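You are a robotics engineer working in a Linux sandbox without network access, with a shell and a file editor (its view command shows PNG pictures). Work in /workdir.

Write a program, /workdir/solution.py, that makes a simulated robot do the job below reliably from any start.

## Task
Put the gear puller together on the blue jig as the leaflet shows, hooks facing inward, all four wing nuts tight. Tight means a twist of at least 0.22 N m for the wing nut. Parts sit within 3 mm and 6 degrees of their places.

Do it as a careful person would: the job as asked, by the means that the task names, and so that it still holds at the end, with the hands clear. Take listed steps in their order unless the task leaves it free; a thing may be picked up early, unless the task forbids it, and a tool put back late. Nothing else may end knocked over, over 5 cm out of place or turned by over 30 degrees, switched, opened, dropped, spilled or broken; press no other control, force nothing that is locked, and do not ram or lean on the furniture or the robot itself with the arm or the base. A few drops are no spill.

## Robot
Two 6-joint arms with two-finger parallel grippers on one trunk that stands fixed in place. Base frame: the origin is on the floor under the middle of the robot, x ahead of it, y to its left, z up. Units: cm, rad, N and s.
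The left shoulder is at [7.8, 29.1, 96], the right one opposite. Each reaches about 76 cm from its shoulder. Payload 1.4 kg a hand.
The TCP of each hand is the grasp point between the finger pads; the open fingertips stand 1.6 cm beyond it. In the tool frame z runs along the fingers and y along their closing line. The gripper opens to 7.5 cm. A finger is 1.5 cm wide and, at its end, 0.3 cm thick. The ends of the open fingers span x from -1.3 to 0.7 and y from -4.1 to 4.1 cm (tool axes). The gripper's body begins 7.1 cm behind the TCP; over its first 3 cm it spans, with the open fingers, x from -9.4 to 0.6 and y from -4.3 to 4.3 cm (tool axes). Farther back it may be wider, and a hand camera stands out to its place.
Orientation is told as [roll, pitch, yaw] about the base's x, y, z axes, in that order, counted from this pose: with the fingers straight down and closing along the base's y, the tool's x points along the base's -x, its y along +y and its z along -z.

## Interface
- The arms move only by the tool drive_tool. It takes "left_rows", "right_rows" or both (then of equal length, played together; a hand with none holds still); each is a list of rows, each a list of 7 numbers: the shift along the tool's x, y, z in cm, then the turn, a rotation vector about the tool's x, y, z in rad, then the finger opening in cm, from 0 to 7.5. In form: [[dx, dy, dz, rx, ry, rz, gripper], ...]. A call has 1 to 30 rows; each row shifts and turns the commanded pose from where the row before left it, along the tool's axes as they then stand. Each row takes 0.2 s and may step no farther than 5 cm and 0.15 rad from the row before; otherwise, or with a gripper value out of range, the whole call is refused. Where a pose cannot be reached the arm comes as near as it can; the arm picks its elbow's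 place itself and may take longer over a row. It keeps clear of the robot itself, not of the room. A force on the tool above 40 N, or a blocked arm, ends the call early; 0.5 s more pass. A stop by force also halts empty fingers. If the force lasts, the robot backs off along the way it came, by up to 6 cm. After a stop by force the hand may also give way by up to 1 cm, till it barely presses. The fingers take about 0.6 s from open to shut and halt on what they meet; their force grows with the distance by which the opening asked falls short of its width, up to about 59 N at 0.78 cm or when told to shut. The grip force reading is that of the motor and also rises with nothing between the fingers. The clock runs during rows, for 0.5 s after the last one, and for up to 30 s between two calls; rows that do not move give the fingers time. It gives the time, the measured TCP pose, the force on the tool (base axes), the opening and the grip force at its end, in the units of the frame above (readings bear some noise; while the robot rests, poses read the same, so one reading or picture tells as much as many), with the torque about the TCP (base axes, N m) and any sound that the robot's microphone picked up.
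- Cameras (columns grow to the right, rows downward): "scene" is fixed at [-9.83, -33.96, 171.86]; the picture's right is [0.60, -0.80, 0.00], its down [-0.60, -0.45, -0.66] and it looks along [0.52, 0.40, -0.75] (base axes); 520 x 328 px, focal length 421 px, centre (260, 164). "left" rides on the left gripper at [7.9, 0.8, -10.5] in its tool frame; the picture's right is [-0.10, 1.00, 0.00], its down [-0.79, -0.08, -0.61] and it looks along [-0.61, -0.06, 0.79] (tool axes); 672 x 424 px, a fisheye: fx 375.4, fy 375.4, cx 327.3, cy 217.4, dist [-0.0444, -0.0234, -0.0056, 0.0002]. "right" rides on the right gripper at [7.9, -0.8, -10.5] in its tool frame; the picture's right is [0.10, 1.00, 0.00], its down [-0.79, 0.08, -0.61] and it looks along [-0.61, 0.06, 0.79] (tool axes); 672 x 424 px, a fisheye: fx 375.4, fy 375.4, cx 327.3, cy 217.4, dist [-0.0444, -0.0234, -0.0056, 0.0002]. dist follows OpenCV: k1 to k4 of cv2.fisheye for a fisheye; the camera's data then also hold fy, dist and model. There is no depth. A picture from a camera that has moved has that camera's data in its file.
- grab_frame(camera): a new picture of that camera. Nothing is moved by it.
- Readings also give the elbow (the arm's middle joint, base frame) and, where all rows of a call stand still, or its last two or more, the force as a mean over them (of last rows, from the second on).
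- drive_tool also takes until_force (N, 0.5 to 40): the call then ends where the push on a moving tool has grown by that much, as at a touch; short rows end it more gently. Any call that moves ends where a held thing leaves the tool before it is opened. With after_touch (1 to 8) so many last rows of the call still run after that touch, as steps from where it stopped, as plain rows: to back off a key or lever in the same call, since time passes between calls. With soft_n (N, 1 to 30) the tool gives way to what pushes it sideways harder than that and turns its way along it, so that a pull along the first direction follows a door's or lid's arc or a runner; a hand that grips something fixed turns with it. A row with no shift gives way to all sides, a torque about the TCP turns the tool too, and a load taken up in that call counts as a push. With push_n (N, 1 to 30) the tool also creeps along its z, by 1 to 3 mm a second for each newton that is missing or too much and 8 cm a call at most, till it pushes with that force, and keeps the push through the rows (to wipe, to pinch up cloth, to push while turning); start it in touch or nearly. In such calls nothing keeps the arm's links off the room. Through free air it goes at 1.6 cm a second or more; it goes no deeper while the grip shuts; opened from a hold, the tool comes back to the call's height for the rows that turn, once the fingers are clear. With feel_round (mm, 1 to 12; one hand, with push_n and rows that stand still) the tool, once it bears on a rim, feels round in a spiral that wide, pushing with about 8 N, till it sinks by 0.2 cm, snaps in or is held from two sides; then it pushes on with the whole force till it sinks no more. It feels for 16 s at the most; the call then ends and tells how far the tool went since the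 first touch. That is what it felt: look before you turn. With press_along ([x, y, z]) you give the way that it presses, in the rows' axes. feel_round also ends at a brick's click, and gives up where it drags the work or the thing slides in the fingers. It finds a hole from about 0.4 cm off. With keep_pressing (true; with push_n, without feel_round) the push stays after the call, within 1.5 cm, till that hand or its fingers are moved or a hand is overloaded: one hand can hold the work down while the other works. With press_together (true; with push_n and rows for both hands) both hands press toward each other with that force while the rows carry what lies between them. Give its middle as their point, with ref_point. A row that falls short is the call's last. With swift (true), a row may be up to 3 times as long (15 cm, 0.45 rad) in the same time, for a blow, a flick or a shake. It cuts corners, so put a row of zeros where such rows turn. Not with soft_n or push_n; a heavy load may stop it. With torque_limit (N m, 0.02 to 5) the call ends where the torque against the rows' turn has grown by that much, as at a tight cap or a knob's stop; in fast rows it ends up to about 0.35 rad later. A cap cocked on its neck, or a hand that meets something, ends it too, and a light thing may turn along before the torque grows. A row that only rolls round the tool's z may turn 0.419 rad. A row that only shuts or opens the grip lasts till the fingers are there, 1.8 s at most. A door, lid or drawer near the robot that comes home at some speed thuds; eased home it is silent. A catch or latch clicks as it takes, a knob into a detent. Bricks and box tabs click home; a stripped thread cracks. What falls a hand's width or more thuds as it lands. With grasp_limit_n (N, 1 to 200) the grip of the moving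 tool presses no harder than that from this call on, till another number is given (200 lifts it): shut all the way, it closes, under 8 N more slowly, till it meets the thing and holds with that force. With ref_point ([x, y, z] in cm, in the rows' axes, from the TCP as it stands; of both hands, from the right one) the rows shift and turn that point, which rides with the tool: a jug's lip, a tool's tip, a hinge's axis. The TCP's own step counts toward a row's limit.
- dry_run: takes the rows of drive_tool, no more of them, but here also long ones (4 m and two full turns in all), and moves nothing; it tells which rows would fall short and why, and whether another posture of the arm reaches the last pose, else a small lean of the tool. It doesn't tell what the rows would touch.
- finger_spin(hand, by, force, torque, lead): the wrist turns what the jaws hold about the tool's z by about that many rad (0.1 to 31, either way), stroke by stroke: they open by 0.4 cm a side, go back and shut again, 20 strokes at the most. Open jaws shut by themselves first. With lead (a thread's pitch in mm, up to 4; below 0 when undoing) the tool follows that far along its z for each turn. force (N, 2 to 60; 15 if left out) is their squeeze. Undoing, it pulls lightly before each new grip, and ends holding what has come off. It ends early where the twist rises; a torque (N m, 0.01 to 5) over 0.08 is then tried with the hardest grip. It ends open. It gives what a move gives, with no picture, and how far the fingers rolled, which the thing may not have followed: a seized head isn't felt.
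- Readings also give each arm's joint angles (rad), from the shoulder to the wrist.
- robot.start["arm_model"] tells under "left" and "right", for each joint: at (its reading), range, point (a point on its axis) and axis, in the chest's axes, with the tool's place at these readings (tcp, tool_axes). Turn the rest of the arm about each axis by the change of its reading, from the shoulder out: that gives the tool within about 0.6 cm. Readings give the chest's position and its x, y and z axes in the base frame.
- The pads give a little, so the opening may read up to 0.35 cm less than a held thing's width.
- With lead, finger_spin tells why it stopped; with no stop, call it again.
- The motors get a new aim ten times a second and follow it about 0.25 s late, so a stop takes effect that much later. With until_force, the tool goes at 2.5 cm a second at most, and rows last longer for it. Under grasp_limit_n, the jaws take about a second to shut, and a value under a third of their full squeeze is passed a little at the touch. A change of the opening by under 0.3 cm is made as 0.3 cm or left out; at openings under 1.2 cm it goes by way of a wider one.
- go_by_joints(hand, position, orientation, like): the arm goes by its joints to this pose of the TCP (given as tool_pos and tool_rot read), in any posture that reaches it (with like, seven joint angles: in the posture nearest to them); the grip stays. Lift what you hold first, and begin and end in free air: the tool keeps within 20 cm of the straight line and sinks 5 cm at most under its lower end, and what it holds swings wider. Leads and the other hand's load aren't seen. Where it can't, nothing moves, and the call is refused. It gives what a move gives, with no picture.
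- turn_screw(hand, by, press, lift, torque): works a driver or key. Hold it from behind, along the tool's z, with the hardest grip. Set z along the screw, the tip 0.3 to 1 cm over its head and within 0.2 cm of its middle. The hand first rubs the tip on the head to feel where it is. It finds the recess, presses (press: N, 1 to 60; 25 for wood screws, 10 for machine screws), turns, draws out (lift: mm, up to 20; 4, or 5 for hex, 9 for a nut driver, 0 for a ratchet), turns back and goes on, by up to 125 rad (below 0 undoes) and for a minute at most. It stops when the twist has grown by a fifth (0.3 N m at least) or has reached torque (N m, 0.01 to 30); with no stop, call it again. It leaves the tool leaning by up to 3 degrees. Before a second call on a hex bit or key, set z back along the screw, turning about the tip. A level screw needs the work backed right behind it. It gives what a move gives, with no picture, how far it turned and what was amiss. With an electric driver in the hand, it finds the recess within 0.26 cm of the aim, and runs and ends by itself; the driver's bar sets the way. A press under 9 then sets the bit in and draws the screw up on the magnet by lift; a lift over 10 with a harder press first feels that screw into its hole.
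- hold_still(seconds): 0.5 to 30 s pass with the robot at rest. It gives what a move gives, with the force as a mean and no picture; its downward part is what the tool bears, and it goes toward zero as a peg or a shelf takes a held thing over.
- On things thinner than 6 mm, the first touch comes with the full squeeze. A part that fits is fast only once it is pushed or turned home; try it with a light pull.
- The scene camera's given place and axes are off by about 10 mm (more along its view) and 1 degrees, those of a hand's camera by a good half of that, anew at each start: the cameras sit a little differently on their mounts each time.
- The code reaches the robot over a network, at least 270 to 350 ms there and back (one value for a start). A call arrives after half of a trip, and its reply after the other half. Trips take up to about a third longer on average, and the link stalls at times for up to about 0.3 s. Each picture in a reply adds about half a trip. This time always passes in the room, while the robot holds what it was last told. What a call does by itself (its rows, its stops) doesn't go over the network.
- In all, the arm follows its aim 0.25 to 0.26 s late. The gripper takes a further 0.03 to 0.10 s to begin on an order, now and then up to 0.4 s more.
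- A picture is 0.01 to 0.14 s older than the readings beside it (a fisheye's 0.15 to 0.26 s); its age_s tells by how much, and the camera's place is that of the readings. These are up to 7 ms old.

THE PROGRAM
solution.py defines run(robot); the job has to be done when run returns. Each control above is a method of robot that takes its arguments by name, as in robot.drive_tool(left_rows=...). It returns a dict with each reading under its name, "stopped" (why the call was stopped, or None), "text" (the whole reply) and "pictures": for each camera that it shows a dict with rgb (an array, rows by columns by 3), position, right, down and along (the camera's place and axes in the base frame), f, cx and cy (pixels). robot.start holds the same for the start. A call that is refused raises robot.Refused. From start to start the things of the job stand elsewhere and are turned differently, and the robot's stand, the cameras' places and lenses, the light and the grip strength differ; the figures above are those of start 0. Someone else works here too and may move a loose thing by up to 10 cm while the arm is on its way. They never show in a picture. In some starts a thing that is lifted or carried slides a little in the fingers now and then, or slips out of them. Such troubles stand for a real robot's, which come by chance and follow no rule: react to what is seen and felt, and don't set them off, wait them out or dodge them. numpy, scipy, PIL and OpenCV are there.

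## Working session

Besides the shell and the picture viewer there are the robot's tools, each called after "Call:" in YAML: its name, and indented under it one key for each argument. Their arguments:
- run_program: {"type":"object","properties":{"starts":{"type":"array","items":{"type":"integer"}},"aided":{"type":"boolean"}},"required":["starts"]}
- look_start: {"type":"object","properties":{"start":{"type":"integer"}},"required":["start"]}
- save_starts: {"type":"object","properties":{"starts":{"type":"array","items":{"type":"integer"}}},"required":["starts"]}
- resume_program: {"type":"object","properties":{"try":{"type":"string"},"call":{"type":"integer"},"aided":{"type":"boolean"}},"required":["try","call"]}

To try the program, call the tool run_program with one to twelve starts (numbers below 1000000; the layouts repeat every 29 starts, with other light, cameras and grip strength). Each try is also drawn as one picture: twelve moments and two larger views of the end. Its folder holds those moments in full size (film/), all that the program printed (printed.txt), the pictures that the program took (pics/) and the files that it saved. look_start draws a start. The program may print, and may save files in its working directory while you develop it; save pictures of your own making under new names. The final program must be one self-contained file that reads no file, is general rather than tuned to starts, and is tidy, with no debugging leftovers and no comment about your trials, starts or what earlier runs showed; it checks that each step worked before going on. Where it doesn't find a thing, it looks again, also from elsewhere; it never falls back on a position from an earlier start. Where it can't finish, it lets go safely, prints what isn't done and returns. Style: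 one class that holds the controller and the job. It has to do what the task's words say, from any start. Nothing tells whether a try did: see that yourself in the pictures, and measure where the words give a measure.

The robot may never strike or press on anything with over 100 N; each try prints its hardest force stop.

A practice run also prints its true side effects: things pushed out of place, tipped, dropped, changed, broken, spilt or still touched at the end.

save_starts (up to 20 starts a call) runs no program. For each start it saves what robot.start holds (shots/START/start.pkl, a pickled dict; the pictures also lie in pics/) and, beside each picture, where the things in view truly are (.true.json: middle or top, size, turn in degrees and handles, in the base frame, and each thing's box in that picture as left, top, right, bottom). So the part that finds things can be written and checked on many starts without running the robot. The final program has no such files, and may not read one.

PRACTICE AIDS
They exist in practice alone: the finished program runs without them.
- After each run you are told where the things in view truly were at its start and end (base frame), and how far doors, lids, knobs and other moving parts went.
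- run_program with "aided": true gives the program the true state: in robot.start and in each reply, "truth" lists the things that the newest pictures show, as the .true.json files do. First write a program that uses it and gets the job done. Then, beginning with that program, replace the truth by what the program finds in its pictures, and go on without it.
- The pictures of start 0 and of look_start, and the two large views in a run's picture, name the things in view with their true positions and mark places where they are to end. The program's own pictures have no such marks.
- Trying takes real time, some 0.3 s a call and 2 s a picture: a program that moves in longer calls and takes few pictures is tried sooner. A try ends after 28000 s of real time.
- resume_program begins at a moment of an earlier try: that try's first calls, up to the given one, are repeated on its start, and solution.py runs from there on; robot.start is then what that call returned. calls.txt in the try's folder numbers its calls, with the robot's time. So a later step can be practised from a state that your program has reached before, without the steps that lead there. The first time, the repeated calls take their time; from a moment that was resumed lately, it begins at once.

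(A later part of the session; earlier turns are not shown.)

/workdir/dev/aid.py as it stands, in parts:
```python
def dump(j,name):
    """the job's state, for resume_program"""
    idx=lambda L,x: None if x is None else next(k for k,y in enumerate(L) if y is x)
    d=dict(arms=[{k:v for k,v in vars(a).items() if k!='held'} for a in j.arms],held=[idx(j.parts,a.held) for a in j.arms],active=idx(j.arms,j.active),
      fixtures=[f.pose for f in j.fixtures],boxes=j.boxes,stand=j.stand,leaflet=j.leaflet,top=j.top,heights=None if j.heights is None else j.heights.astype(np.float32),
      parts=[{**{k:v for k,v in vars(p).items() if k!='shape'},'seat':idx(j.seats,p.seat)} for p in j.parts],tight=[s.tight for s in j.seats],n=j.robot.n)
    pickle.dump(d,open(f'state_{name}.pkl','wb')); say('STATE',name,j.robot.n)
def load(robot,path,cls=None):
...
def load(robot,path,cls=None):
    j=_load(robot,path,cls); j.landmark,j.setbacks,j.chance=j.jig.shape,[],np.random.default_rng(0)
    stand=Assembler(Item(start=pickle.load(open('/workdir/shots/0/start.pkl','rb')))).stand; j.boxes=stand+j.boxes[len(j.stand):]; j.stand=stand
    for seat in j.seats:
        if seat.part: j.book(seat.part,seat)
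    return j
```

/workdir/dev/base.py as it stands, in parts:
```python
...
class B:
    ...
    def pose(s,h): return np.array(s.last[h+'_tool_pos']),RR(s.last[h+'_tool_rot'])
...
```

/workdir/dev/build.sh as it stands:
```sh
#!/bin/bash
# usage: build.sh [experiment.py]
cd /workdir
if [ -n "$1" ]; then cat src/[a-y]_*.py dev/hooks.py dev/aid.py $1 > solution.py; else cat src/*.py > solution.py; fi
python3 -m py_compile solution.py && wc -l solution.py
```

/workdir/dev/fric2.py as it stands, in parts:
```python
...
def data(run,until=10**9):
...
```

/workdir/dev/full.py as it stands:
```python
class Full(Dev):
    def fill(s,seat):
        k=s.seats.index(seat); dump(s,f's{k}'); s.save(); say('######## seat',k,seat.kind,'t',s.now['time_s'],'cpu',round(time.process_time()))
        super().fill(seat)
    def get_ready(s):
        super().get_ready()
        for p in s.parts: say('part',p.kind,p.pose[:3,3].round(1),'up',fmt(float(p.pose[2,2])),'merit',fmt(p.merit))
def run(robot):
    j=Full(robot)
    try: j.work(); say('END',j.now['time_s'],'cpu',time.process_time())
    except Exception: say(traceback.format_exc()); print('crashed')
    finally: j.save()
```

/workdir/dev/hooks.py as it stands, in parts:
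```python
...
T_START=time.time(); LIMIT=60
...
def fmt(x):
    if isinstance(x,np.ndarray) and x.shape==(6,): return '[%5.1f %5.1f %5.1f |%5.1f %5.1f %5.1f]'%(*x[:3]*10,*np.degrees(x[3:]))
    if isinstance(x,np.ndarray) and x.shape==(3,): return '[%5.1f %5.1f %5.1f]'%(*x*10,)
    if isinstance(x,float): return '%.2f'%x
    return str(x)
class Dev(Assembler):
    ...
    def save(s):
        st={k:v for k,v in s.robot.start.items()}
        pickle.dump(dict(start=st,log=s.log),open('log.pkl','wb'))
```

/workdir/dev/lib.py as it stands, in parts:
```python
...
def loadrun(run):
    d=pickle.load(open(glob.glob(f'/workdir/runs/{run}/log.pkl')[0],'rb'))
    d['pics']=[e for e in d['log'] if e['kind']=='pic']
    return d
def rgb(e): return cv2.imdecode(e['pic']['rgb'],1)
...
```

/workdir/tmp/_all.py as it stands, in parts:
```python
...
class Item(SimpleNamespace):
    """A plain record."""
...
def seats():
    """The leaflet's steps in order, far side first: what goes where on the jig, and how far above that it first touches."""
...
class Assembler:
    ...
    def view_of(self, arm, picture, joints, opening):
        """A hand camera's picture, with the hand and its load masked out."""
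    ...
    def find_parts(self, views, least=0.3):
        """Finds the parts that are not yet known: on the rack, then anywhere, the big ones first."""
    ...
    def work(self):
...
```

```bash
cd /workdir; sleep 30; cat tmp/f1.txt; ls tmp/det*.pkl | tr '\n' ' '; cat > tmp/t_wash.py <<'EOF'
exec(open('/workdir/dev/data.py').read())
exec(open('/workdir/dev/aid.py').read().split('def load')[0])
import glob
for run in ('029_start29','029_start48','029_start53'):
    print(run, sorted(glob.glob(f'/workdir/runs/{run}/state*')))
EOF
python3 tmp/t_wash.py; grep -n "washer" runs/029_start29/log.txt | grep -v "identify\|review\|slot" | head -60
```

```text
tmp/det0.pkl tmp/det1.pkl tmp/det10.pkl tmp/det11.pkl tmp/det12.pkl tmp/det13.pkl tmp/det14.pkl tmp/det15.pkl tmp/det16.pkl tmp/det17.pkl tmp/det18.pkl tmp/det19.pkl tmp/det2.pkl tmp/det20.pkl tmp/det21.pkl tmp/det23.pkl tmp/det25.pkl tmp/det26.pkl tmp/det27.pkl tmp/det28.pkl tmp/det3.pkl tmp/det4.pkl tmp/det5.pkl tmp/det6.pkl tmp/det7.pkl tmp/det8.pkl tmp/det9.pkl 029_start29 ['/workdir/runs/029_start29/state_s0.pkl', '/workdir/runs/029_start29/state_s1.pkl', '/workdir/runs/029_start29/state_s10.pkl', '/workdir/runs/029_start29/state_s11.pkl', '/workdir/runs/029_start29/state_s12.pkl', '/workdir/runs/029_start29/state_s13.pkl', '/workdir/runs/029_start29/state_s2.pkl', '/workdir/runs/029_start29/state_s3.pkl', '/workdir/runs/029_start29/state_s4.pkl', '/workdir/runs/029_start29/state_s5.pkl', '/workdir/runs/029_start29/state_s6.pkl', '/workdir/runs/029_start29/state_s7.pkl', '/workdir/runs/029_start29/state_s8.pkl', '/workdir/runs/029_start29/state_s9.pkl']
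029_start48 ['/workdir/runs/029_start48/state_s0.pkl', '/workdir/runs/029_start48/state_s1.pkl', '/workdir/runs/029_start48/state_s10.pkl', '/workdir/runs/029_start48/state_s11.pkl', '/workdir/runs/029_start48/state_s12.pkl', '/workdir/runs/029_start48/state_s13.pkl', '/workdir/runs/029_start48/state_s14.pkl', '/workdir/runs/029_start48/state_s2.pkl', '/workdir/runs/029_start48/state_s3.pkl', '/workdir/runs/029_start48/state_s4.pkl', '/workdir/runs/029_start48/state_s5.pkl', '/workdir/runs/029_start48/state_s6.pkl', '/workdir/runs/029_start48/state_s7.pkl', '/workdir/runs/029_start48/state_s8.pkl', '/workdir/runs/029_start48/state_s9.pkl']
029_start53 ['/workdir/runs/029_start53/state_s0.pkl', '/workdir/runs/029_start53/state_s1.pkl', '/workdir/runs/029_start53/state_s10.pkl', '/workdir/runs/029_start53/state_s11.pkl', '/workdir/runs/029_start53/state_s12.pkl', '/workdir/runs/029_start53/state_s13.pkl', '/workdir/runs/029_start53/state_s14.pkl', '/workdir/runs/029_start53/state_s2.pkl', '/workdir/runs/029_start53/state_s3.pkl', '/workdir/runs/029_start53/state_s4.pkl', '/workdir/runs/029_start53/state_s5.pkl', '/workdir/runs/029_start53/state_s6.pkl', '/workdir/runs/029_start53/state_s7.pkl', '/workdir/runs/029_start53/state_s8.pkl', '/workdir/runs/029_start53/state_s9.pkl']
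50:part washer [38.  -8.4 75.5] up 1.00 merit 0.65
51:part washer [ 38.  -14.2  75.5] up 1.00 merit 0.61
52:part washer [ 37.9 -20.   75.5] up 1.00 merit 0.67
53:part washer [ 37.9 -25.9  75.5] up 1.00 merit 0.75
507:######## seat 11 washer t 1219.1 cpu 74
508:654 === move washer washer left True 1.86 [38.0, -8.4, 75.5] 15.04 2.20 1219.10
509:659 refit washer 0.76 [ -0.4  -3.8   0.0 |  0.0  -0.0   0.3]
512:669 held washer 0.74 [  0.1  -0.4  -0.0 | -2.0  -0.1   0.0] 2.07
513:673 held washer 0.78 [ -0.0  -0.0  -0.2 | -0.6  -0.4  -0.2] 2.07
524:686 held washer 0.77 [  0.0  -0.3  -0.1 | -0.1  -0.1  -0.1] 2.07
532:694 seat washer 0.63 [ -0.1  -0.2   5.9 |  0.7   0.7  -0.0] else (0.71, array([-0.01, -0.02,  0.58,  0.05,  0.01,  0.  ]))
534:697 seat washer 0.80 [ -0.2  -0.1  -0.2 | -0.2  -0.1  -0.0] else (0.78, array([-0.1 ,  0.03,  0.11, -0.  , -0.01, -0.  ]))
536:######## seat 12 washer t 1301.1 cpu 76
537:697 === move washer washer left True 2.48 [38.0, -14.2, 75.5] 20.05 2.20 1301.10
538:700 refit washer 0.74 [ -1.6  -5.0   0.1 | -0.2   0.0  -0.3]
541:707 held washer 0.73 [ -0.1  -0.7   1.1 | -2.1   0.6   0.4] 2.07
542:711 held washer 0.78 [  0.0  -0.1  -0.5 | -0.6   0.1   0.1] 2.07
553:724 held washer 0.77 [ -0.0  -0.3  -0.2 | -0.2  -0.1  -0.1] 2.07
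564:737 held washer 0.76 [ -0.0  -0.3  -0.2 | -0.8   0.0  -0.0] 2.07
575:750 held washer 0.72 [  0.0  -0.2  -0.2 | -0.5   0.1   0.1] 2.07
586:763 held washer 0.77 [  0.0  -0.1  -0.1 | -0.0  -0.1  -0.1] 2.07
596:770 seat washer 0.73 [  0.1   0.3   8.8 | -0.1   0.2   0.0] else (0.76, array([-0.  ,  0.04,  0.89, -0.  ,  0.01, -0.  ]))
598:773 seat washer 0.51 [  0.3   0.1   0.5 | -0.1   0.2   0.0] else (0.85, array([-0.19,  0.03,  0.81, -0.18, -0.47,  0.02]))
599:773 !! trouble a washer is not on its seat
603:781 seat washer 0.51 [  0.2   0.1   0.2 | -0.0  -0.1  -0.0] else (0.77, array([-0.17,  0.05,  0.84, -0.02, -0.83, -0.01]))
604:781 seat washer 0.51 [  0.2   0.1   0.2 | -0.0  -0.1  -0.0] else (0.77, array([-0.17,  0.05,  0.84, -0.02, -0.83, -0.01]))
605:781 === move washer washer left True 3.37 [51.2, 20.8, 79.2] 42.73 2.20 1464.10
606:784 refit washer 0.66 [  1.9  -0.5  -2.1 |  1.8  -0.2   1.5]
609:791 held washer 0.79 [  1.8   0.1   0.7 | -0.4  -7.5   0.0] 2.07
610:795 held washer 0.80 [  0.3   0.0  -0.4 | -0.2  -2.3  -0.1] 2.07
616:801 seat washer 0.68 [ -0.4   0.4   6.0 | -0.4  -0.1   0.0] else (0.76, array([-0.06, -0.  ,  0.79, -0.14,  0.06,  0.  ]))
618:804 seat washer 0.72 [ -0.5   0.3   0.1 |  0.1  -0.2   0.0] else (0.79, array([-0.08, -0.02,  0.29,  0.03, -0.04, -0.  ]))
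619:804 !! trouble a washer is not on its seat
623:812 seat washer 0.76 [ -0.2   0.1  -0.1 | -0.1  -0.2  -0.0] else (0.76, array([-0.04,  0.03,  0.07, -0.03, -0.02,  0.  ]))
625:######## seat 13 washer t 1514.0 cpu 82
626:812 === move washer washer left True 3.30 [37.9, -20.0, 75.5] 30.17 2.20 1514.00
627:815 refit washer 0.76 [  0.4  -6.5   0.1 | -0.2  -0.0  -0.2]
630:821 held washer 0.67 [ -0.2   0.3   0.0 |  6.5   0.4  -0.9] 2.07
631:825 held washer 0.64 [  0.3  -0.8   2.0 |  1.3   0.6   0.1] 2.07
642:838 held washer 0.62 [  0.0  -0.1   0.0 | -0.3   0.3   0.2] 2.07
653:849 held washer 0.64 [  0.1  -0.1   0.0 | -0.1  -0.3  -0.1] 2.07
664:860 held washer 0.64 [  0.0   0.0  -0.1 |  0.5   0.1   0.0] 2.07
675:871 held washer 0.63 [  0.0  -0.2   0.0 | -0.8   0.3   0.3] 2.07
686:882 !! trouble a washer would not go into its place
769:909 === move washer washer right True 4.53 [37.9, -25.9, 75.5] 39.94 2.20 1708.10
770:914 refit washer 0.80 [ -1.9   5.7   0.0 |  0.1   0.0   0.3]
773:920 held washer 0.73 [ -0.4   0.4   1.6 |  0.9   2.2  -1.5] 2.05
774:924 held washer 0.72 [  0.2   0.1  -0.0 |  1.2   0.7  -0.3] 2.05
785:937 held washer 0.75 [ -0.0  -0.1  -0.0 |  0.5   1.0  -0.6] 2.05
796:950 held washer 0.77 [  0.0   0.1   0.1 |  1.2  -0.3   0.3] 2.05
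807:961 held washer 0.71 [  0.0   0.0   0.2 |  0.2  -0.5   0.4] 2.05
818:974 held washer 0.68 [  0.0   0.1   0.0 |  1.1  -0.0   0.1] 2.05
829:985 !! trouble a washer would not go into its place
1070:1177 !! trouble no washer is at hand
1191:1329 !! trouble no washer is at hand
1341:1481 !! trouble no way was found to bring a washer to its place
```

```bash
cd /workdir; cat tmp/f1.txt; ps aux | grep fake | head; cat > tmp/t_wash.py <<'EOF'
exec(open('/workdir/dev/data.py').read())
say=print
class Dev(Assembler): pass
Spy=lambda r:r
exec(open('/workdir/dev/aid.py').read())
for run,st,a,b in (('029_start29','s13',1185,1330),):
    D=loadrun(run); j=load(Item(start=D['start']),f'/workdir/runs/{run}/state_{st}.pkl'); A={a.name:a for a in j.arms}
    j.note=lambda *a: print(*a) if a[0] in('identify',) else 0
    V=[]
    for e in D['pics']:
        if a<e['n']<b and e['op']>7:
            p=dict(e['pic']);p['rgb']=rgb(e); V.append(j.view_of(A[e['h']],p,e['q'],e['op']))
    V=V[:24]; print(len(V))
    j.parts=[p for p in j.parts if not(p.kind=='washer' and p.seat is None)]
    t=time.time(); j.find_parts(V); print(time.time()-t,[(p.pose[:3,3],p.merit,p.seat is not None) for p in j.parts if p.kind=='washer'])
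EOF
python3 tmp/t_wash.py
```

```text
agent    10444  0.0  0.0   7696  3204 ?        S    12:19   0:00 timeout 500 python3 dev/fake.py 0 13
agent    10497  0.0  0.0   4320  2644 ?        S    12:21   0:00 grep fake
24
identify [42.  43.8] ['washer t0 m0.73 r0.85', 'washer t0 m0.72 r0.84']
identify [ 43.2 -10.2] ['washer t0 m0.63 r0.73', 'washer t0 m0.64 r0.73']
identify [55.2 41.4] ['washer* t35 m0.17 r0.06', 'washer* t35 m0.27 r0.12']
identify [51.6 51.8] ['washer t0 m0.18 r0.07', 'washer t0 m0.13 r0.07']
identify [60.  51.4] ['washer* t30 m0.26 r0.07', 'washer* t31 m0.26 r0.08']
identify [ 36.8 -24.6] ['washer* t40 m0.23 r0.09', 'washer* t42 m0.34 r0.12']
identify [43.6 -4.6] []
identify [ 54.8 -15.8] ['washer* t55 m0.49 r0.18', 'washer* t59 m0.49 r0.16']
identify [ 54.8 -11. ] ['washer* t46 m0.46 r0.19', 'washer* t49 m0.53 r0.23']
identify [ 54.8 -19.4] ['washer* t54 m0.43 r0.15', 'washer* t57 m0.55 r0.21']
identify [34.  37.4] ['washer* t43 m0.19 r0.07', 'washer* t42 m0.24 r0.10']
identify [36.8 37. ] ['washer* t19 m0.15 r0.05', 'washer* t19 m0.16 r0.06']
identify [ 36.8 -27.4] ['washer* t45 m0.42 r0.15', 'washer* t47 m0.49 r0.19']
identify [47.2 -5. ] []
identify [46.  36.6] []
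identify [ 54.8 -25.4] ['washer* t45 m0.20 r0.06', 'washer* t49 m0.26 r0.08']
identify [ 36.8 -15.8] []
identify [30.  -4.2] []
identify [32. 43.] []
identify [ 36.8 -13.8] ['washer* t38 m0.17 r0.06', 'washer* t39 m0.17 r0.07']
identify [36.8 -8.2] []
identify [40.  36.6] []
7.1182942390441895 [(array([55.086, 14.846, 78.4  ]), 0.6479450064627665, True), (array([51.336, 20.758, 78.4  ]), 0.607448982620904, True), (array([42.879, 44.065, 74.795]), 0.7316339883479539, False), (array([ 43.134, -10.701,  74.835]), 0.6398784449038284, False)]
```

```bash
cd /workdir; sleep 45; cat tmp/f1.txt; ps aux | grep fake | head -3; dev/build.sh dev/full.py
```

```text
agent    10444  0.0  0.0   7696  3204 ?        S    12:19   0:00 timeout 500 python3 dev/fake.py 0 13
agent    10521  0.0  0.0   4320  2656 ?        S    12:22   0:00 grep fake
2167 solution.py
```

```bash
cd /workdir; pkill -f fake.py; timeout 100 python3 -u -X faulthandler -c "
import faulthandler,sys; faulthandler.dump_traceback_later(70)
sys.argv=['x','0']; exec(open('dev/fake.py').read())" 2>&1 | tail -30
```

```text
   131 !! trouble a bolt would not go into its place
   243 !! trouble a bolt would not go into its place
0 ok calls 1021 rows 6102 cpu 30
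```

```bash
cd /workdir; timeout 100 python3 -u -X faulthandler -c "
import faulthandler,sys; faulthandler.dump_traceback_later(80)
sys.argv=['x','13']
src=open('dev/fake.py').read().replace(\"startswith('!!')\",\"startswith(('!!','==='))\"); exec(src)" 2>&1 | cut -c1-200 | tail -50
```

```text
   865 === move nut nut right True 2.934582566257216 [60.1, -30.1, 74.0] 24.99999999997328 1.88 1839.400000000149
   870 !! trouble the fingers did not get round a nut
   872 === move nut nut right True 3.3229030284032044 [60.1, -30.1, 74.0] 24.99999999997328 1.88 1852.0000000001503
   877 !! trouble the fingers did not get round a nut
   879 === move nut nut right True 3.9810413841173533 [60.1, -30.1, 74.0] 24.99999999997328 1.88 1864.4000000001515
   884 !! trouble the fingers did not get round a nut
   886 === move nut nut right True 4.502448876296496 [60.1, -30.1, 74.0] 24.99999999997328 1.88 1876.8000000001527
   891 !! trouble the fingers did not get round a nut
   893 === move nut nut right True 4.714171885114991 [60.1, -30.1, 74.0] 24.99999999997328 1.88 1889.400000000154
   898 !! trouble the fingers did not get round a nut
   900 === move nut nut left False 4.836210221612507 [22.3, -10.0, 74.0] -9.999999999989898 1.88 1901.6000000001552
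   907 !! trouble the fingers did not get round a nut
   909 === move nut nut right True 5.141096080130367 [60.1, -30.1, 74.0] 19.99999999997914 1.88 1921.2000000001576
   916 !! trouble the fingers did not get round a nut
   918 === move nut nut left False 5.384633979772511 [22.3, -10.0, 74.0] -9.999999999989896 1.88 1940.60000000016
   925 !! trouble the fingers did not get round a nut
   927 === move nut nut left False 5.652087903155247 [22.3, -10.0, 74.0] -9.999999999989894 1.88 1960.0000000001623
   932 !! trouble the fingers did not get round a nut
   934 === move nut nut right True 5.7235847337634125 [60.1, -30.1, 74.0] 24.99999999997328 1.88 1972.4000000001636
   941 !! trouble the fingers did not get round a nut
   943 === move nut nut right True 5.762532480554823 [60.1, -30.1, 74.0] 44.999999999942695 1.88 1991.600000000166
   948 !! trouble the fingers did not get round a nut
Timeout (0:01:20)!
Thread 0x00007f9684d44780 (most recent call first):
  File "/workdir/tmp/_all.py", line 562 in hand_gap
  File "/workdir/tmp/_all.py", line 1410 in crowding
  File "/workdir/tmp/_all.py", line 1421 in hold_costs
  File "/workdir/tmp/_all.py", line 1477 in rest_goals
  File "/workdir/tmp/_all.py", line 1502 in plan
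  File "/workdir/tmp/_all.py", line 1537 in next_move
  File "/workdir/tmp/_all.py", line 2030 in advance
  File "/workdir/tmp/_all.py", line 2052 in fill
  File "<string>", line 47 in sim
  File "<string>", line 50 in <module>
  File "<string>", line 4 in <module>
   950 === move nut nut right False 5.974143814128253 [22.3, -10.0, 74.0] -4.999999999994986 1.88 2004.6000000001673
   971 === move nut nut left True 1.2743959340905322 [26.5, -1.4, 74.0] 19.999999999979146 1.88 2041.4000000001708
   1027 === move nut nut right True 2.2396380266642133 [60.1, -30.1, 74.0] 24.99999999997328 1.88 2171.6000000001086
   1034 !! trouble the fingers did not get round a nut
   1036 === move nut nut right True 2.800016384604623 [60.1, -30.1, 74.0] 29.999999999966914 1.88 2192.6000000000977
   1041 !! trouble the fingers did not get round a nut
   1043 === move nut nut right True 2.9949047506718607 [60.1, -30.1, 74.0] 24.99999999997328 1.88 2205.0000000000928
   1048 !! trouble the fingers did not get round a nut
   1050 === move nut nut right True 3.7791987058500727 [60.1, -30.1, 74.0] 24.99999999997328 1.88 2217.8000000000875
   1055 !! trouble the fingers did not get round a nut
   1057 === move nut nut right True 4.314126702207854 [60.1, -30.1, 74.0] 24.99999999997328 1.88 2230.2000000000826
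   1062 !! trouble the fingers did not get round a nut
   1064 === move nut nut right True 4.728395367303341 [60.1, -30.1, 74.0] 29.999999999966914 1.88 2242.6000000000777
   1069 !! trouble the fingers did not get round a nut
```

```bash
cd /workdir; cat > dev/full.py <<'EOF'
LIMIT=65
class Full(Dev):
    def fill(s,seat):
        k=s.seats.index(seat); dump(s,f's{k}'); s.save(); say('######## seat',k,seat.kind,'t',s.now['time_s'],'cpu',round(time.process_time()),'real',round((time.time()-T_START)/60,1))
        super().fill(seat)
    def get_ready(s):
        super().get_ready()
        for p in s.parts: say('part',p.kind,p.pose[:3,3].round(1),'up',fmt(float(p.pose[2,2])),'merit',fmt(p.merit))
def run(robot):
    j=Full(robot)
    try: j.work(); say('END',j.now['time_s'],'cpu',time.process_time(),'real',round((time.time()-T_START)/60,1))
    except Exception: say(traceback.format_exc()); print('crashed')
    finally: j.save()
EOF
dev/build.sh dev/full.py
```

```text
2168 solution.py
```

Call:
run_program:
  starts: [29,37,42,51,54,39,33,32,48,44,53]

```text
start 29: the program ran to its end; ended at 2243 s after 1078 calls; force stops 0; side effects: none; picture: runs/032_start29/film.png
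truly, at the start (base frame, cm): puller yoke middle [57.0, 56.4, 76.6], turned -27.0 degrees; puller jaw middle [37.2, 49.9, 75.5], turned 175.0 degrees; puller jaw middle [25.2, 32.3, 74.6], turned 3.0 degrees; link bolt middle [32.0, 11.3, 76.0], turned 89.0 degrees; puller link middle [53.4, -8.3, 75.9], turned 0.0 degrees; brass washer middle [37.8, -8.3, 75.8], turned -90.0 degrees; link bolt middle [46.2, -2.3, 76.0], turned 155.0 degrees; puller link middle [53.4, -14.1, 75.9], turned 0.0 degrees; brass washer middle [37.8, -14.1, 75.8], turned -90.0 degrees; link bolt middle [66.5, -22.9, 76.0], turned 145.0 degrees; puller link middle [53.4, -19.9, 75.9], turned 0.0 degrees; brass washer middle [37.8, -19.9, 75.8], turned -90.0 degrees; link bolt middle [62.7, -2.7, 76.0], turned -11.0 degrees; puller link middle [53.4, -25.7, 75.9], turned 0.0 degrees; brass washer middle [37.8, -25.7, 75.8], turned -90.0 degrees; wing nut middle [33.5, 27.0, 75.1], turned 146.0 degrees
truly, at the end (base frame, cm): puller yoke middle [47.0, 18.0, 77.4], turned 0.0 degrees; puller jaw middle [39.8, 10.2, 77.4], turned -180.0 degrees; puller jaw middle [54.2, 10.2, 77.4], turned 0.0 degrees; puller link middle [52.9, 18.1, 76.5], turned -58.0 degrees; brass washer middle [54.8, 15.1, 78.6], turned -28.0 degrees; brass washer middle [51.0, 20.9, 78.6], turned 2.0 degrees; link bolt middle [39.2, 15.1, 77.6], turned 175.0 degrees; puller link middle [52.9, 18.0, 78.2], turned 122.0 degrees; brass washer middle [43.0, 21.0, 78.6], turned -61.0 degrees; link bolt middle [43.0, 21.0, 77.6], turned -5.0 degrees; puller link middle [41.1, 18.0, 78.2], turned 57.0 degrees; brass washer middle [39.2, 15.1, 78.6], turned -121.0 degrees; wing nut middle [54.8, 15.1, 79.8], turned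 -120.0 degrees; wing nut middle [51.0, 21.0, 79.8], turned -66.0 degrees; wing nut middle [43.0, 21.0, 79.8], turned 110.0 degrees; wing nut middle [39.2, 15.1, 79.8], turned -38.0 degrees

start 37: the program ran to its end; ended at 821 s after 468 calls; force stops 0; side effects: none; picture: runs/032_start37/film.png
truly, at the start (base frame, cm): puller yoke middle [54.9, 29.6, 76.7], turned 95.0 degrees; puller jaw middle [46.3, 48.5, 75.5], turned -179.0 degrees; puller jaw middle [75.2, 44.0, 75.3], turned 98.0 degrees; link bolt middle [54.7, 14.8, 77.0], turned -121.0 degrees; puller link middle [65.3, -7.0, 75.9], turned 0.0 degrees; brass washer middle [49.7, -7.1, 75.8], turned -90.0 degrees; link bolt middle [38.8, 11.5, 76.0], turned -177.0 degrees; puller link middle [65.3, -12.8, 75.9], turned 0.0 degrees; brass washer middle [49.7, -12.9, 75.8], turned -90.0 degrees; link bolt middle [63.0, -34.9, 76.0], turned 89.0 degrees; puller link middle [65.4, -18.6, 75.9], turned 0.0 degrees; brass washer middle [49.8, -18.7, 75.8], turned -90.0 degrees; link bolt middle [44.2, -1.0, 74.7], turned 114.0 degrees; puller link middle [65.4, -24.4, 75.9], turned 0.0 degrees; brass washer middle [49.8, -24.5, 75.8], turned -90.0 degrees; wing nut middle [40.0, 7.2, 75.1], turned -176.0 degrees
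truly, at the end (base frame, cm): puller yoke middle [56.9, 18.0, 77.4], turned 0.0 degrees; puller jaw middle [46.3, 48.5, 75.5], turned -179.0 degrees; puller jaw middle [81.1, 44.3, 75.1], turned 92.0 degrees; link bolt middle [64.8, 15.1, 77.6], turned -120.0 degrees; puller link middle [65.3, -7.0, 75.9], turned 0.0 degrees; brass washer middle [49.7, -7.1, 75.8], turned -90.0 degrees; link bolt middle [61.0, 21.0, 77.6], turned -180.0 degrees; puller link middle [65.3, -12.8, 75.9], turned 0.0 degrees; brass washer middle [49.7, -12.9, 75.8], turned -90.0 degrees; puller link middle [62.8, 18.1, 76.5], turned 123.0 degrees; brass washer middle [49.8, -18.7, 75.8], turned -90.0 degrees; link bolt middle [49.2, 15.1, 77.6], turned 60.0 degrees; puller link middle [51.1, 18.0, 76.5], turned 58.0 degrees; brass washer middle [49.8, -24.5, 75.8], turned -90.0 degrees; wing nut middle [40.0, 7.2, 75.1], turned -176.0 degrees; wing nut middle [43.6, -13.9, 76.0], turned -82.0 degrees
Not finished, because no way was found to bring a jaw to its place. Still to be fitted: jaw, jaw, link, link, washer, washer, washer, washer, nut, nut, nut, nut.

start 42: the program ran to its end; ended at 2615 s after 1264 calls; force stops 0; side effects: none; picture: runs/032_start42/film.png
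truly, at the start (base frame, cm): puller yoke middle [40.5, 11.9, 76.7], turned -54.0 degrees; puller jaw middle [31.4, 35.7, 75.5], turned 177.0 degrees; puller jaw middle [38.6, 35.3, 75.5], turned -3.0 degrees; link bolt middle [39.0, -47.5, 74.7], turned 4.0 degrees; puller link middle [48.4, -23.3, 75.9], turned 0.0 degrees; brass washer middle [32.8, -23.3, 75.8], turned -90.0 degrees; link bolt middle [32.4, -49.7, 76.0], turned 177.0 degrees; puller link middle [48.4, -29.1, 75.9], turned 0.0 degrees; brass washer middle [32.8, -29.1, 75.8], turned -90.0 degrees; link bolt middle [40.9, -50.2, 76.0], turned -165.0 degrees; puller link middle [48.4, -34.9, 75.9], turned 0.0 degrees; brass washer middle [32.8, -34.9, 75.8], turned -90.0 degrees; link bolt middle [35.7, -55.2, 76.0], turned -6.0 degrees; puller link middle [48.4, -40.7, 75.9], turned 0.0 degrees; brass washer middle [32.8, -40.7, 75.8], turned -90.0 degrees; wing nut middle [23.0, -10.3, 75.1], turned 39.0 degrees
truly, at the end (base frame, cm): puller yoke middle [39.3, 1.2, 77.0], turned -38.0 degrees; puller jaw middle [34.7, -4.7, 77.4], turned 179.0 degrees; puller jaw middle [52.1, -4.0, 76.8], turned 15.0 degrees; link bolt middle [34.2, 0.1, 77.6], turned 120.0 degrees; puller link middle [36.0, 3.0, 76.5], turned 57.0 degrees; brass washer middle [51.0, 0.3, 79.5], turned 105.0 degrees; link bolt middle [44.3, 1.1, 77.1], turned 142.0 degrees; puller link middle [47.9, 1.0, 76.7], turned 178.0 degrees; brass washer middle [38.0, 5.9, 78.9], turned -34.0 degrees; link bolt middle [51.2, 0.6, 78.3], turned -63.0 degrees; puller link middle [48.7, -1.7, 77.7], turned -139.0 degrees; brass washer middle [34.1, 0.1, 78.6], turned 30.0 degrees; link bolt middle [38.0, 6.0, 77.6], turned 56.0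 degrees; puller link middle [36.1, 3.0, 78.4], turned 56.0 degrees; brass washer middle [45.4, -4.4, 75.1], turned -31.0 degrees; wing nut middle [57.2, -7.2, 75.1], turned 61.0 degrees
Not finished, because a nut could not be put in its place. Still to be fitted: nut, nut, nut, nut.

start 51: the program ran to its end; ended at 2332 s after 1134 calls; force stops 0; side effects: none; picture: runs/032_start51/film.png
truly, at the start (base frame, cm): puller yoke middle [54.0, 40.2, 76.6], turned 84.0 degrees; puller jaw middle [28.5, 31.0, 75.5], turned 177.0 degrees; puller jaw middle [51.4, 6.0, 75.6], turned 75.0 degrees; link bolt middle [54.3, -2.1, 76.0], turned 137.0 degrees; puller link middle [48.4, -28.3, 75.9], turned 0.0 degrees; brass washer middle [32.8, -28.3, 75.8], turned -90.0 degrees; link bolt middle [45.3, -22.7, 76.0], turned -176.0 degrees; puller link middle [48.4, -34.1, 75.9], turned 0.0 degrees; brass washer middle [32.8, -34.1, 75.8], turned -90.0 degrees; link bolt middle [25.3, -21.8, 76.0], turned 66.0 degrees; puller link middle [48.4, -39.9, 75.9], turned 0.0 degrees; brass washer middle [32.8, -39.9, 75.8], turned -90.0 degrees; link bolt middle [29.2, -51.9, 76.0], turned 13.0 degrees; puller link middle [48.4, -45.7, 75.9], turned 0.0 degrees; brass washer middle [32.8, -45.7, 75.8], turned -90.0 degrees; wing nut middle [22.2, -44.9, 75.1], turned 51.0 degrees
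truly, at the end (base frame, cm): puller yoke middle [42.0, -2.0, 77.4], turned -1.0 degrees; puller jaw middle [34.8, -9.7, 77.4], turned -180.0 degrees; puller jaw middle [49.1, -9.7, 77.4], turned -1.0 degrees; link bolt middle [49.8, -4.9, 77.6], turned 115.0 degrees; puller link middle [47.9, -2.0, 76.5], turned -57.0 degrees; brass washer middle [38.0, 1.0, 78.6], turned -123.0 degrees; link bolt middle [46.0, 1.0, 77.6], turned -124.0 degrees; puller link middle [36.1, -1.9, 76.5], turned 57.0 degrees; brass washer middle [49.8, -4.9, 78.6], turned -90.0 degrees; link bolt middle [38.0, 1.0, 77.6], turned 115.0 degrees; puller link middle [47.9, -2.0, 78.2], turned -57.0 degrees; link bolt middle [34.2, -4.9, 77.6], turned 115.0 degrees; puller link middle [36.0, -1.9, 78.2], turned 57.0 degrees; wing nut middle [34.2, -4.9, 79.8], turned -97.0 degrees; wing nut middle [46.0, 1.0, 79.8], turned 89.0 degrees; small parts board middle [39.0, -37.0, 74.8], turned -90.0 degrees

start 54: the program ran to its end; ended at 889 s after 471 calls; force stops 0; side effects: none; picture: runs/032_start54/film.png
truly, at the start (base frame, cm): puller yoke middle [66.5, 35.3, 76.6], turned 170.0 degrees; puller jaw middle [44.1, 24.2, 75.5], turned -180.0 degrees; puller jaw middle [60.0, 0.6, 75.6], turned 4.0 degrees; link bolt middle [60.4, -57.3, 74.7], turned -93.0 degrees; puller link middle [58.4, -33.3, 75.9], turned 0.0 degrees; brass washer middle [42.8, -33.3, 75.8], turned -90.0 degrees; link bolt middle [32.6, -22.0, 76.0], turned -98.0 degrees; puller link middle [58.4, -39.1, 75.9], turned 0.0 degrees; brass washer middle [42.8, -39.1, 75.8], turned -90.0 degrees; link bolt middle [34.0, -59.2, 76.0], turned -148.0 degrees; puller link middle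 [58.4, -44.9, 75.9], turned 0.0 degrees; brass washer middle [42.8, -44.9, 75.8], turned -90.0 degrees; link bolt middle [49.5, -14.3, 77.0], turned -88.0 degrees; puller link middle [58.4, -50.7, 75.9], turned 0.0 degrees; brass washer middle [42.8, -50.7, 75.8], turned -90.0 degrees; wing nut middle [37.1, -7.8, 75.1], turned 0.0 degrees
truly, at the end (base frame, cm): puller yoke middle [51.9, -7.1, 77.4], turned -1.0 degrees; puller jaw middle [44.1, 24.2, 75.5], turned -180.0 degrees; puller jaw middle [60.0, 0.6, 75.6], turned 4.0 degrees; link bolt middle [44.2, -9.9, 77.6], turned -60.0 degrees; puller link middle [46.0, -7.0, 76.5], turned 57.0 degrees; brass washer middle [42.8, -33.3, 75.8], turned -90.0 degrees; link bolt middle [56.0, -4.0, 77.6], turned 0.0 degrees; puller link middle [57.8, -6.9, 76.5], turned 123.0 degrees; brass washer middle [42.8, -39.1, 75.8], turned -90.0 degrees; puller link middle [58.4, -44.9, 75.9], turned 0.0 degrees; brass washer middle [42.8, -44.9, 75.8], turned -90.0 degrees; link bolt middle [59.8, -9.9, 77.6], turned -60.0 degrees; puller link middle [58.4, -50.7, 75.9], turned 0.0 degrees; brass washer middle [42.8, -50.7, 75.8], turned -90.0 degrees; wing nut middle [42.3, -26.8, 75.1], turned -28.0 degrees; wing nut middle [52.3, -21.4, 76.1], turned -118.0 degrees
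Not finished, because no way was found to bring a jaw to its place. Still to be fitted: jaw, jaw, link, link, washer, washer, washer, washer, nut, nut, nut, nut.

start 39: the program ran to its end; ended at 2869 s after 1437 calls; force stops 0; side effects: none; picture: runs/032_start39/film.png
truly, at the start (base frame, cm): puller yoke middle [55.2, 27.3, 76.8], turned -102.0 degrees; puller jaw middle [37.5, 23.8, 75.5], turned -175.0 degrees; puller jaw middle [48.9, 7.7, 74.6], turned 88.0 degrees; link bolt middle [68.8, -9.0, 76.0], turned 112.0 degrees; puller link middle [55.9, -36.1, 75.9], turned -3.0 degrees; brass washer middle [40.3, -35.4, 75.8], turned -93.0 degrees; link bolt middle [34.3, -21.3, 76.0], turned -8.0 degrees; puller link middle [55.6, -41.9, 75.9], turned -3.0 degrees; brass washer middle [40.0, -41.2, 75.8], turned -93.0 degrees; link bolt middle [43.2, -28.5, 76.0], turned 50.0 degrees; puller link middle [55.3, -47.7, 75.9], turned -3.0 degrees; brass washer middle [39.7, -47.0, 75.8], turned -93.0 degrees; link bolt middle [49.5, -14.6, 77.0], turned -67.0 degrees; puller link middle [55.0, -53.5, 75.9], turned -3.0 degrees; brass washer middle [39.5, -52.8, 75.8], turned -93.0 degrees; wing nut middle [65.9, -24.4, 75.1], turned -74.0 degrees
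truly, at the end (base frame, cm): puller yoke middle [52.0, -7.0, 77.4], turned -1.0 degrees; puller jaw middle [44.9, -14.8, 77.4], turned -179.0 degrees; puller jaw middle [59.3, -14.8, 77.4], turned 1.0 degrees; link bolt middle [44.2, -9.9, 77.6], turned 175.0 degrees; puller link middle [57.9, -6.9, 76.5], turned 122.0 degrees; brass washer middle [56.1, -4.0, 78.6], turned -154.0 degrees; link bolt middle [48.0, -4.0, 77.6], turned -65.0 degrees; puller link middle [46.1, -6.9, 76.5], turned 57.0 degrees; brass washer middle [48.0, -4.0, 78.6], turned 26.0 degrees; link bolt middle [56.0, -4.0, 77.6], turned 116.0 degrees; puller link middle [46.1, -6.9, 78.2], turned 57.0 degrees; brass washer middle [59.8, -9.9, 78.6], turned -24.0 degrees; link bolt middle [59.8, -9.9, 77.6], turned -64.0 degrees; puller link middle [57.9, -6.9, 78.2], turned 123.0 degrees; wing nut middle [44.2, -9.9, 79.8], turned 20.0 degrees; wing nut middle [59.8, -9.9, 79.8], turned 66.0 degrees

start 33: the program ran to its end; ended at 3015 s after 1458 calls; force stops 0; side effects: none; picture: runs/032_start33/film.png
truly, at the start (base frame, cm): puller yoke middle [58.6, 60.7, 76.6], turned -161.0 degrees; puller jaw middle [36.3, 60.2, 75.5], turned -172.0 degrees; puller jaw middle [47.2, 32.7, 75.6], turned -48.0 degrees; link bolt middle [33.4, 12.5, 74.7], turned 95.0 degrees; puller link middle [53.4, 1.7, 75.9], turned 0.0 degrees; brass washer middle [37.8, 1.7, 75.8], turned -90.0 degrees; link bolt middle [66.7, -4.4, 76.0], turned -93.0 degrees; puller link middle [53.4, -4.1, 75.9], turned 0.0 degrees; brass washer middle [37.8, -4.1, 75.8], turned -90.0 degrees; link bolt middle [27.1, 16.0, 76.0], turned -36.0 degrees; puller link middle [53.4, -9.9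, 75.9], turned 0.0 degrees; brass washer middle [37.8, -9.9, 75.8], turned -90.0 degrees; link bolt middle [64.7, -22.6, 76.0], turned -176.0 degrees; puller link middle [53.4, -15.7, 75.9], turned 0.0 degrees; brass washer middle [37.8, -15.7, 75.8], turned -90.0 degrees; wing nut middle [56.5, -28.3, 75.1], turned -74.0 degrees
truly, at the end (base frame, cm): puller yoke middle [46.9, 28.0, 77.4], turned -1.0 degrees; puller jaw middle [39.8, 20.3, 77.4], turned -180.0 degrees; puller jaw middle [54.2, 20.2, 77.4], turned 0.0 degrees; link bolt middle [39.2, 25.1, 77.6], turned 115.0 degrees; puller link middle [52.9, 28.0, 76.5], turned -57.0 degrees; brass washer middle [54.8, 25.1, 78.6], turned 3.0 degrees; link bolt middle [43.0, 31.0, 77.6], turned -125.0 degrees; brass washer middle [51.0, 31.0, 78.6], turned 1.0 degrees; link bolt middle [54.8, 25.1, 77.6], turned -125.0 degrees; puller link middle [52.9, 28.0, 78.2], turned -57.0 degrees; brass washer middle [43.0, 31.0, 78.6], turned -17.0 degrees; link bolt middle [51.0, 31.0, 77.6], turned -125.0 degrees; puller link middle [41.1, 28.1, 78.2], turned -122.0 degrees; brass washer middle [39.2, 25.1, 78.6], turned 45.0 degrees; wing nut middle [39.2, 25.1, 79.8], turned 84.0 degrees; wing nut middle [43.0, 31.0, 79.8], turned -54.0 degrees

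start 32: the program ran to its end; ended at 2682 s after 1326 calls; force stops 0; side effects: none; picture: runs/032_start32/film.png
truly, at the start (base frame, cm): puller yoke middle [55.5, 47.8, 75.7], turned 96.0 degrees; puller jaw middle [29.9, 34.6, 75.5], turned 178.0 degrees; puller jaw middle [37.2, 34.3, 75.5], turned -2.0 degrees; link bolt middle [25.3, -34.4, 76.0], turned 16.0 degrees; puller link middle [57.1, -19.8, 75.9], turned -3.0 degrees; brass washer middle [41.5, -18.9, 75.8], turned -93.0 degrees; link bolt middle [61.6, -11.2, 76.0], turned -57.0 degrees; puller link middle [56.8, -25.6, 75.9], turned -3.0 degrees; brass washer middle [41.2, -24.7, 75.8], turned -93.0 degrees; link bolt middle [48.7, 7.2, 77.0], turned 98.0 degrees; puller link middle [56.5, -31.4, 75.9], turned -3.0 degrees; brass washer middle [40.9, -30.5, 75.8], turned -93.0 degrees; link bolt middle [67.5, -33.7, 76.0], turned 150.0 degrees; puller link middle [56.1, -37.2, 75.9], turned -3.0 degrees; brass washer middle [40.6, -36.3, 75.8], turned -93.0 degrees; wing nut middle [28.2, -27.5, 75.1], turned 111.0 degrees
truly, at the end (base frame, cm): puller yoke middle [47.0, 8.0, 77.4], turned -1.0 degrees; puller jaw middle [39.8, 0.2, 77.4], turned -180.0 degrees; puller jaw middle [54.2, 0.3, 77.4], turned -1.0 degrees; link bolt middle [39.2, 5.1, 77.6], turned -65.0 degrees; puller link middle [41.1, 8.0, 76.5], turned 57.0 degrees; puller link middle [52.9, 8.0, 76.5], turned 123.0 degrees; brass washer middle [51.0, 11.0, 78.6], turned -119.0 degrees; puller link middle [41.1, 8.0, 78.2], turned 58.0 degrees; brass washer middle [39.2, 5.1, 78.6], turned -149.0 degrees; link bolt middle [43.0, 11.0, 77.6], turned 175.0 degrees; puller link middle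 [52.9, 8.0, 78.2], turned 123.0 degrees; brass washer middle [43.0, 11.0, 78.6], turned 42.0 degrees; wing nut middle [51.0, 11.0, 79.8], turned -95.0 degrees; wing nut middle [39.2, 5.1, 79.8], turned 137.0 degrees; wing nut middle [43.0, 11.0, 79.8], turned 128.0 degrees; wing nut middle [54.8, 5.1, 79.8], turned -110.0 degrees

start 48: the program ran to its end; ended at 2442 s after 1127 calls; force stops 0; side effects: none; picture: runs/032_start48/film.png
truly, at the start (base frame, cm): puller yoke middle [28.4, 40.9, 76.1], turned -59.0 degrees; puller jaw middle [30.2, 66.2, 75.5], turned 173.0 degrees; puller jaw middle [54.2, 52.9, 75.5], turned 176.0 degrees; link bolt middle [23.6, 17.5, 76.0], turned -20.0 degrees; puller link middle [48.4, 6.7, 75.9], turned 0.0 degrees; brass washer middle [32.8, 6.7, 75.8], turned -90.0 degrees; link bolt middle [58.7, 37.8, 76.0], turned 108.0 degrees; puller link middle [48.4, 0.9, 75.9], turned 0.0 degrees; brass washer middle [32.8, 0.9, 75.8], turned -90.0 degrees; link bolt middle [29.2, -20.2, 76.0], turned 79.0 degrees; puller link middle [48.4, -4.9, 75.9], turned 0.0 degrees; brass washer middle [32.8, -4.9, 75.8], turned -90.0 degrees; link bolt middle [59.5, -8.6, 76.0], turned 56.0 degrees; puller link middle [48.4, -10.7, 75.9], turned 0.0 degrees; brass washer middle [32.8, -10.7, 75.8], turned -90.0 degrees; wing nut middle [26.8, -16.9, 74.7], turned -172.0 degrees
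truly, at the end (base frame, cm): puller yoke middle [42.0, 32.9, 77.4], turned 0.0 degrees; puller jaw middle [34.8, 25.2, 77.4], turned -180.0 degrees; puller jaw middle [49.1, 25.3, 77.4], turned -1.0 degrees; link bolt middle [49.8, 30.1, 77.6], turned 55.0 degrees; puller link middle [47.9, 33.1, 76.5], turned -58.0 degrees; brass washer middle [49.8, 30.1, 78.6], turned 3.0 degrees; link bolt middle [34.2, 30.1, 77.6], turned 115.0 degrees; puller link middle [36.1, 33.1, 76.5], turned 57.0 degrees; brass washer middle [46.0, 36.0, 78.6], turned 16.0 degrees; link bolt middle [46.0, 36.0, 77.6], turned 175.0 degrees; puller link middle [47.9, 33.0, 78.2], turned -56.0 degrees; brass washer middle [38.0, 36.0, 78.6], turned 16.0 degrees; link bolt middle [38.0, 36.0, 77.6], turned 175.0 degrees; puller link middle [36.1, 33.0, 78.2], turned 57.0 degrees; brass washer middle [34.2, 30.1, 78.6], turned 0.0 degrees; wing nut middle [34.2, 30.1, 79.8], turned -51.0 degrees

start 44: the program ran to its end; ended at 1882 s after 975 calls; force stops 0; side effects: none; picture: runs/032_start44/film.png
truly, at the start (base frame, cm): puller yoke middle [60.7, 16.6, 75.6], turned 121.0 degrees; puller jaw middle [29.2, 15.3, 75.5], turned 179.0 degrees; puller jaw middle [31.1, -7.3, 75.6], turned -92.0 degrees; link bolt middle [19.8, -51.4, 76.0], turned -3.0 degrees; puller link middle [48.4, -43.3, 75.9], turned 0.0 degrees; brass washer middle [32.8, -43.3, 75.8], turned -90.0 degrees; link bolt middle [24.6, -29.8, 76.0], turned 140.0 degrees; puller link middle [48.4, -49.1, 75.9], turned 0.0 degrees; brass washer middle [32.8, -49.1, 75.8], turned -90.0 degrees; link bolt middle [26.0, -20.5, 76.0], turned 99.0 degrees; puller link middle [48.4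, -54.9, 75.9], turned 0.0 degrees; brass washer middle [32.8, -54.9, 75.8], turned -90.0 degrees; link bolt middle [63.6, -49.9, 76.0], turned -93.0 degrees; puller link middle [48.4, -60.7, 75.9], turned 0.0 degrees; brass washer middle [32.8, -60.7, 75.8], turned -90.0 degrees; wing nut middle [29.1, -16.2, 75.1], turned 163.0 degrees
truly, at the end (base frame, cm): puller yoke middle [60.7, 16.6, 75.6], turned 121.0 degrees; puller jaw middle [29.2, 15.3, 75.5], turned 179.0 degrees; puller jaw middle [38.6, -51.8, 75.5], turned 179.0 degrees; link bolt middle [38.0, -14.0, 77.6], turned 60.0 degrees; puller link middle [48.4, -43.3, 75.9], turned 0.0 degrees; brass washer middle [32.8, -43.3, 75.8], turned -90.0 degrees; link bolt middle [46.0, -14.0, 77.6], turned -120.0 degrees; puller link middle [48.4, -49.1, 75.9], turned 0.0 degrees; brass washer middle [32.8, -49.1, 75.8], turned -90.0 degrees; link bolt middle [49.8, -19.9, 77.6], turned 1.0 degrees; puller link middle [48.4, -54.9, 75.9], turned 0.0 degrees; brass washer middle [32.8, -54.9, 75.8], turned -90.0 degrees; link bolt middle [63.6, -49.9, 76.0], turned -93.0 degrees; puller link middle [48.4, -60.7, 75.9], turned 0.0 degrees; brass washer middle [32.8, -60.7, 75.8], turned -90.0 degrees; wing nut middle [26.2, -8.7, 75.1], turned -90.0 degrees
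Not finished, because no way was found to bring a bolt to its place. Still to be fitted: bolt, link, link, yoke, jaw, jaw, link, link, washer, washer, washer, washer, nut, nut, nut, nut.

start 53: the program ran to its end; ended at 2770 s after 1388 calls; force stops 0; side effects: none; picture: runs/032_start53/film.png
truly, at the start (base frame, cm): puller yoke middle [54.9, 38.4, 76.7], turned -32.0 degrees; puller jaw middle [33.0, 40.2, 75.5], turned -176.0 degrees; puller jaw middle [41.6, 14.2, 75.6], turned -47.0 degrees; link bolt middle [47.0, -2.7, 77.0], turned 96.0 degrees; puller link middle [53.4, -18.3, 75.9], turned 0.0 degrees; brass washer middle [37.8, -18.3, 75.8], turned -90.0 degrees; link bolt middle [24.9, -40.9, 76.0], turned 19.0 degrees; puller link middle [53.4, -24.1, 75.9], turned 0.0 degrees; brass washer middle [37.8, -24.1, 75.8], turned -90.0 degrees; link bolt middle [29.8, -19.8, 76.9], turned -149.0 degrees; puller link middle [53.4, -29.9, 75.9], turned 0.0 degrees; brass washer middle [37.8, -29.9, 75.8], turned -90.0 degrees; link bolt middle [31.0, -26.6, 76.9], turned 151.0 degrees; puller link middle [53.4, -35.7, 75.9], turned 0.0 degrees; brass washer middle [37.8, -35.7, 75.8], turned -90.0 degrees; wing nut middle [27.5, 6.6, 75.1], turned 168.0 degrees
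truly, at the end (base frame, cm): puller yoke middle [47.0, 8.0, 77.4], turned -1.0 degrees; puller jaw middle [39.7, 0.2, 77.4], turned 179.0 degrees; puller jaw middle [58.5, 4.4, 76.1], turned 13.0 degrees; link bolt middle [58.1, 9.2, 77.0], turned 141.0 degrees; puller link middle [41.1, 8.0, 76.5], turned 57.0 degrees; brass washer middle [58.2, 9.1, 78.2], turned -8.0 degrees; puller link middle [54.5, 10.1, 76.2], turned 165.0 degrees; link bolt middle [51.1, 11.0, 77.6], turned -120.0 degrees; puller link middle [41.1, 8.0, 78.2], turned 57.0 degrees; puller link middle [54.7, 9.2, 78.0], turned 179.0 degrees; wing nut middle [58.5, 9.1, 80.0], turned -160.0 degrees; wing nut middle [52.4, 3.8, 76.4], turned -177.0 degrees; wing nut middle [51.8, 7.5, 75.9], turned 57.0 degrees; yoke board middle [43.9, 40.8, 75.1], turned -86.0 degrees; small parts board middle [44.0, -27.0, 74.8], turned -90.0 degrees
Not finished, because a nut could not be put in its place. Still to be fitted: nut, nut, nut, nut.
```

```bash
cd /workdir; cp -r src src_ctx8a; for s in 29 51 39 33 32 48; do echo "== $s"; grep -h '!!\|END' runs/032_start$s/log.txt | cut -c1-170; done
```

```text
== 29
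!! 384 drive_tool stopped in row 6 (right hand): the held thing left the tool; the commanded pose is now the measured one []
385 !! trouble a link slipped
614 !! trouble the fingers did not get round a nut
!! 709 drive_tool stopped in row 7 (left hand): the torque grew by the amount asked; the commanded pose is now the measured one []
!! 1071 drive_tool stopped in row 9 (left hand): the torque grew by the amount asked; the commanded pose is now the measured one []
END 2243.1 cpu 106.427395927 real 49.2
== 51
333 !! trouble a bolt was missed
480 !! trouble a jaw is not on its seat
!! 912 drive_tool stopped in row 30 (right hand): the torque grew by the amount asked; the commanded pose is now the measured one []
!! 1018 drive_tool stopped in row 30 (right hand): the torque grew by the amount asked; the commanded pose is now the measured one []
!! 1127 drive_tool stopped in row 30 (right hand): the torque grew by the amount asked; the commanded pose is now the measured one []
END 2331.8 cpu 147.554542017 real 49.2
== 39
414 !! trouble a jaw is not on its seat
431 !! trouble a jaw was missed
822 !! trouble the fingers did not get round a nut
!! 869 drive_tool stopped in row 16 (right hand): the torque grew by the amount asked; the commanded pose is now the measured one []
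1022 !! trouble the fingers did not get round a nut
1073 !! trouble a nut is not on its bolt
1125 !! trouble a nut is not on its bolt
!! 1140 drive_tool stopped in row 4 (right hand): the torque grew by the amount asked; the commanded pose is now the measured one []
1149 !! trouble a nut is not where it was
1197 !! trouble the fingers did not get round a nut
!! 1311 drive_tool stopped in row 17 (right hand): the torque grew by the amount asked; the commanded pose is now the measured one []
END 2869.1 cpu 156.764023655 real 60.0
== 33
384 !! trouble a bolt would not go into its place
425 !! trouble a pose is out of reach
440 !! trouble a pose is out of reach
455 !! trouble a pose is out of reach
470 !! trouble a pose is out of reach
!! 675 drive_tool stopped in row 6 (left hand): the held thing left the tool; the commanded pose is now the measured one []
!! sound 675 ['heard: thud']
676 !! trouble a jaw slipped
959 !! trouble the fingers did not get round a nut
!! 1079 drive_tool stopped in row 20 (left hand): the torque grew by the amount asked; the commanded pose is now the measured one []
!! 1323 drive_tool stopped in row 11 (right hand): the held thing left the tool; the commanded pose is now the measured one []
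1324 !! trouble a nut slipped
END 3015.3 cpu 205.561210642 real 57.9
== 32
201 !! trouble a bolt sits wrongly in the fingers
!! 422 drive_tool stopped in row 16 (right hand): the held thing left the tool; the commanded pose is now the measured one []
423 !! trouble a link slipped
609 !! trouble a nut is not on its bolt
637 !! trouble a nut is not on its bolt
670 !! trouble the fingers did not get round a nut
687 !! trouble the fingers did not get round a nut
711 !! trouble the fingers did not get round a nut
754 !! trouble the fingers did not get round a nut
772 !! trouble the fingers did not get round a nut
790 !! trouble the fingers did not get round a nut
832 !! trouble the fingers did not get round a nut
!! 896 drive_tool stopped in row 4 (left hand): the torque grew by the amount asked; the commanded pose is now the measured one []
1070 !! trouble a nut was missed
!! 1169 drive_tool stopped in row 24 (left hand): the torque grew by the amount asked; the commanded pose is now the measured one []
!! 1311 drive_tool stopped in row 5 (left hand): the held thing left the tool; the commanded pose is now the measured one []
!! 1319 drive_tool stopped in row 3 (left hand): the torque grew by the amount asked; the commanded pose is now the measured one []
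END 2682.1 cpu 136.410400517 real 55.2
== 48
!! 110 drive_tool stopped in row 13 (left hand): the held thing left the tool; the commanded pose is now the measured one []
111 !! trouble a bolt slipped
738 !! trouble a nut is not where it was
!! 865 drive_tool stopped in row 10 (left hand): the torque grew by the amount asked; the commanded pose is now the measured one []
END 2442.0 cpu 151.437923462 real 51.3
```

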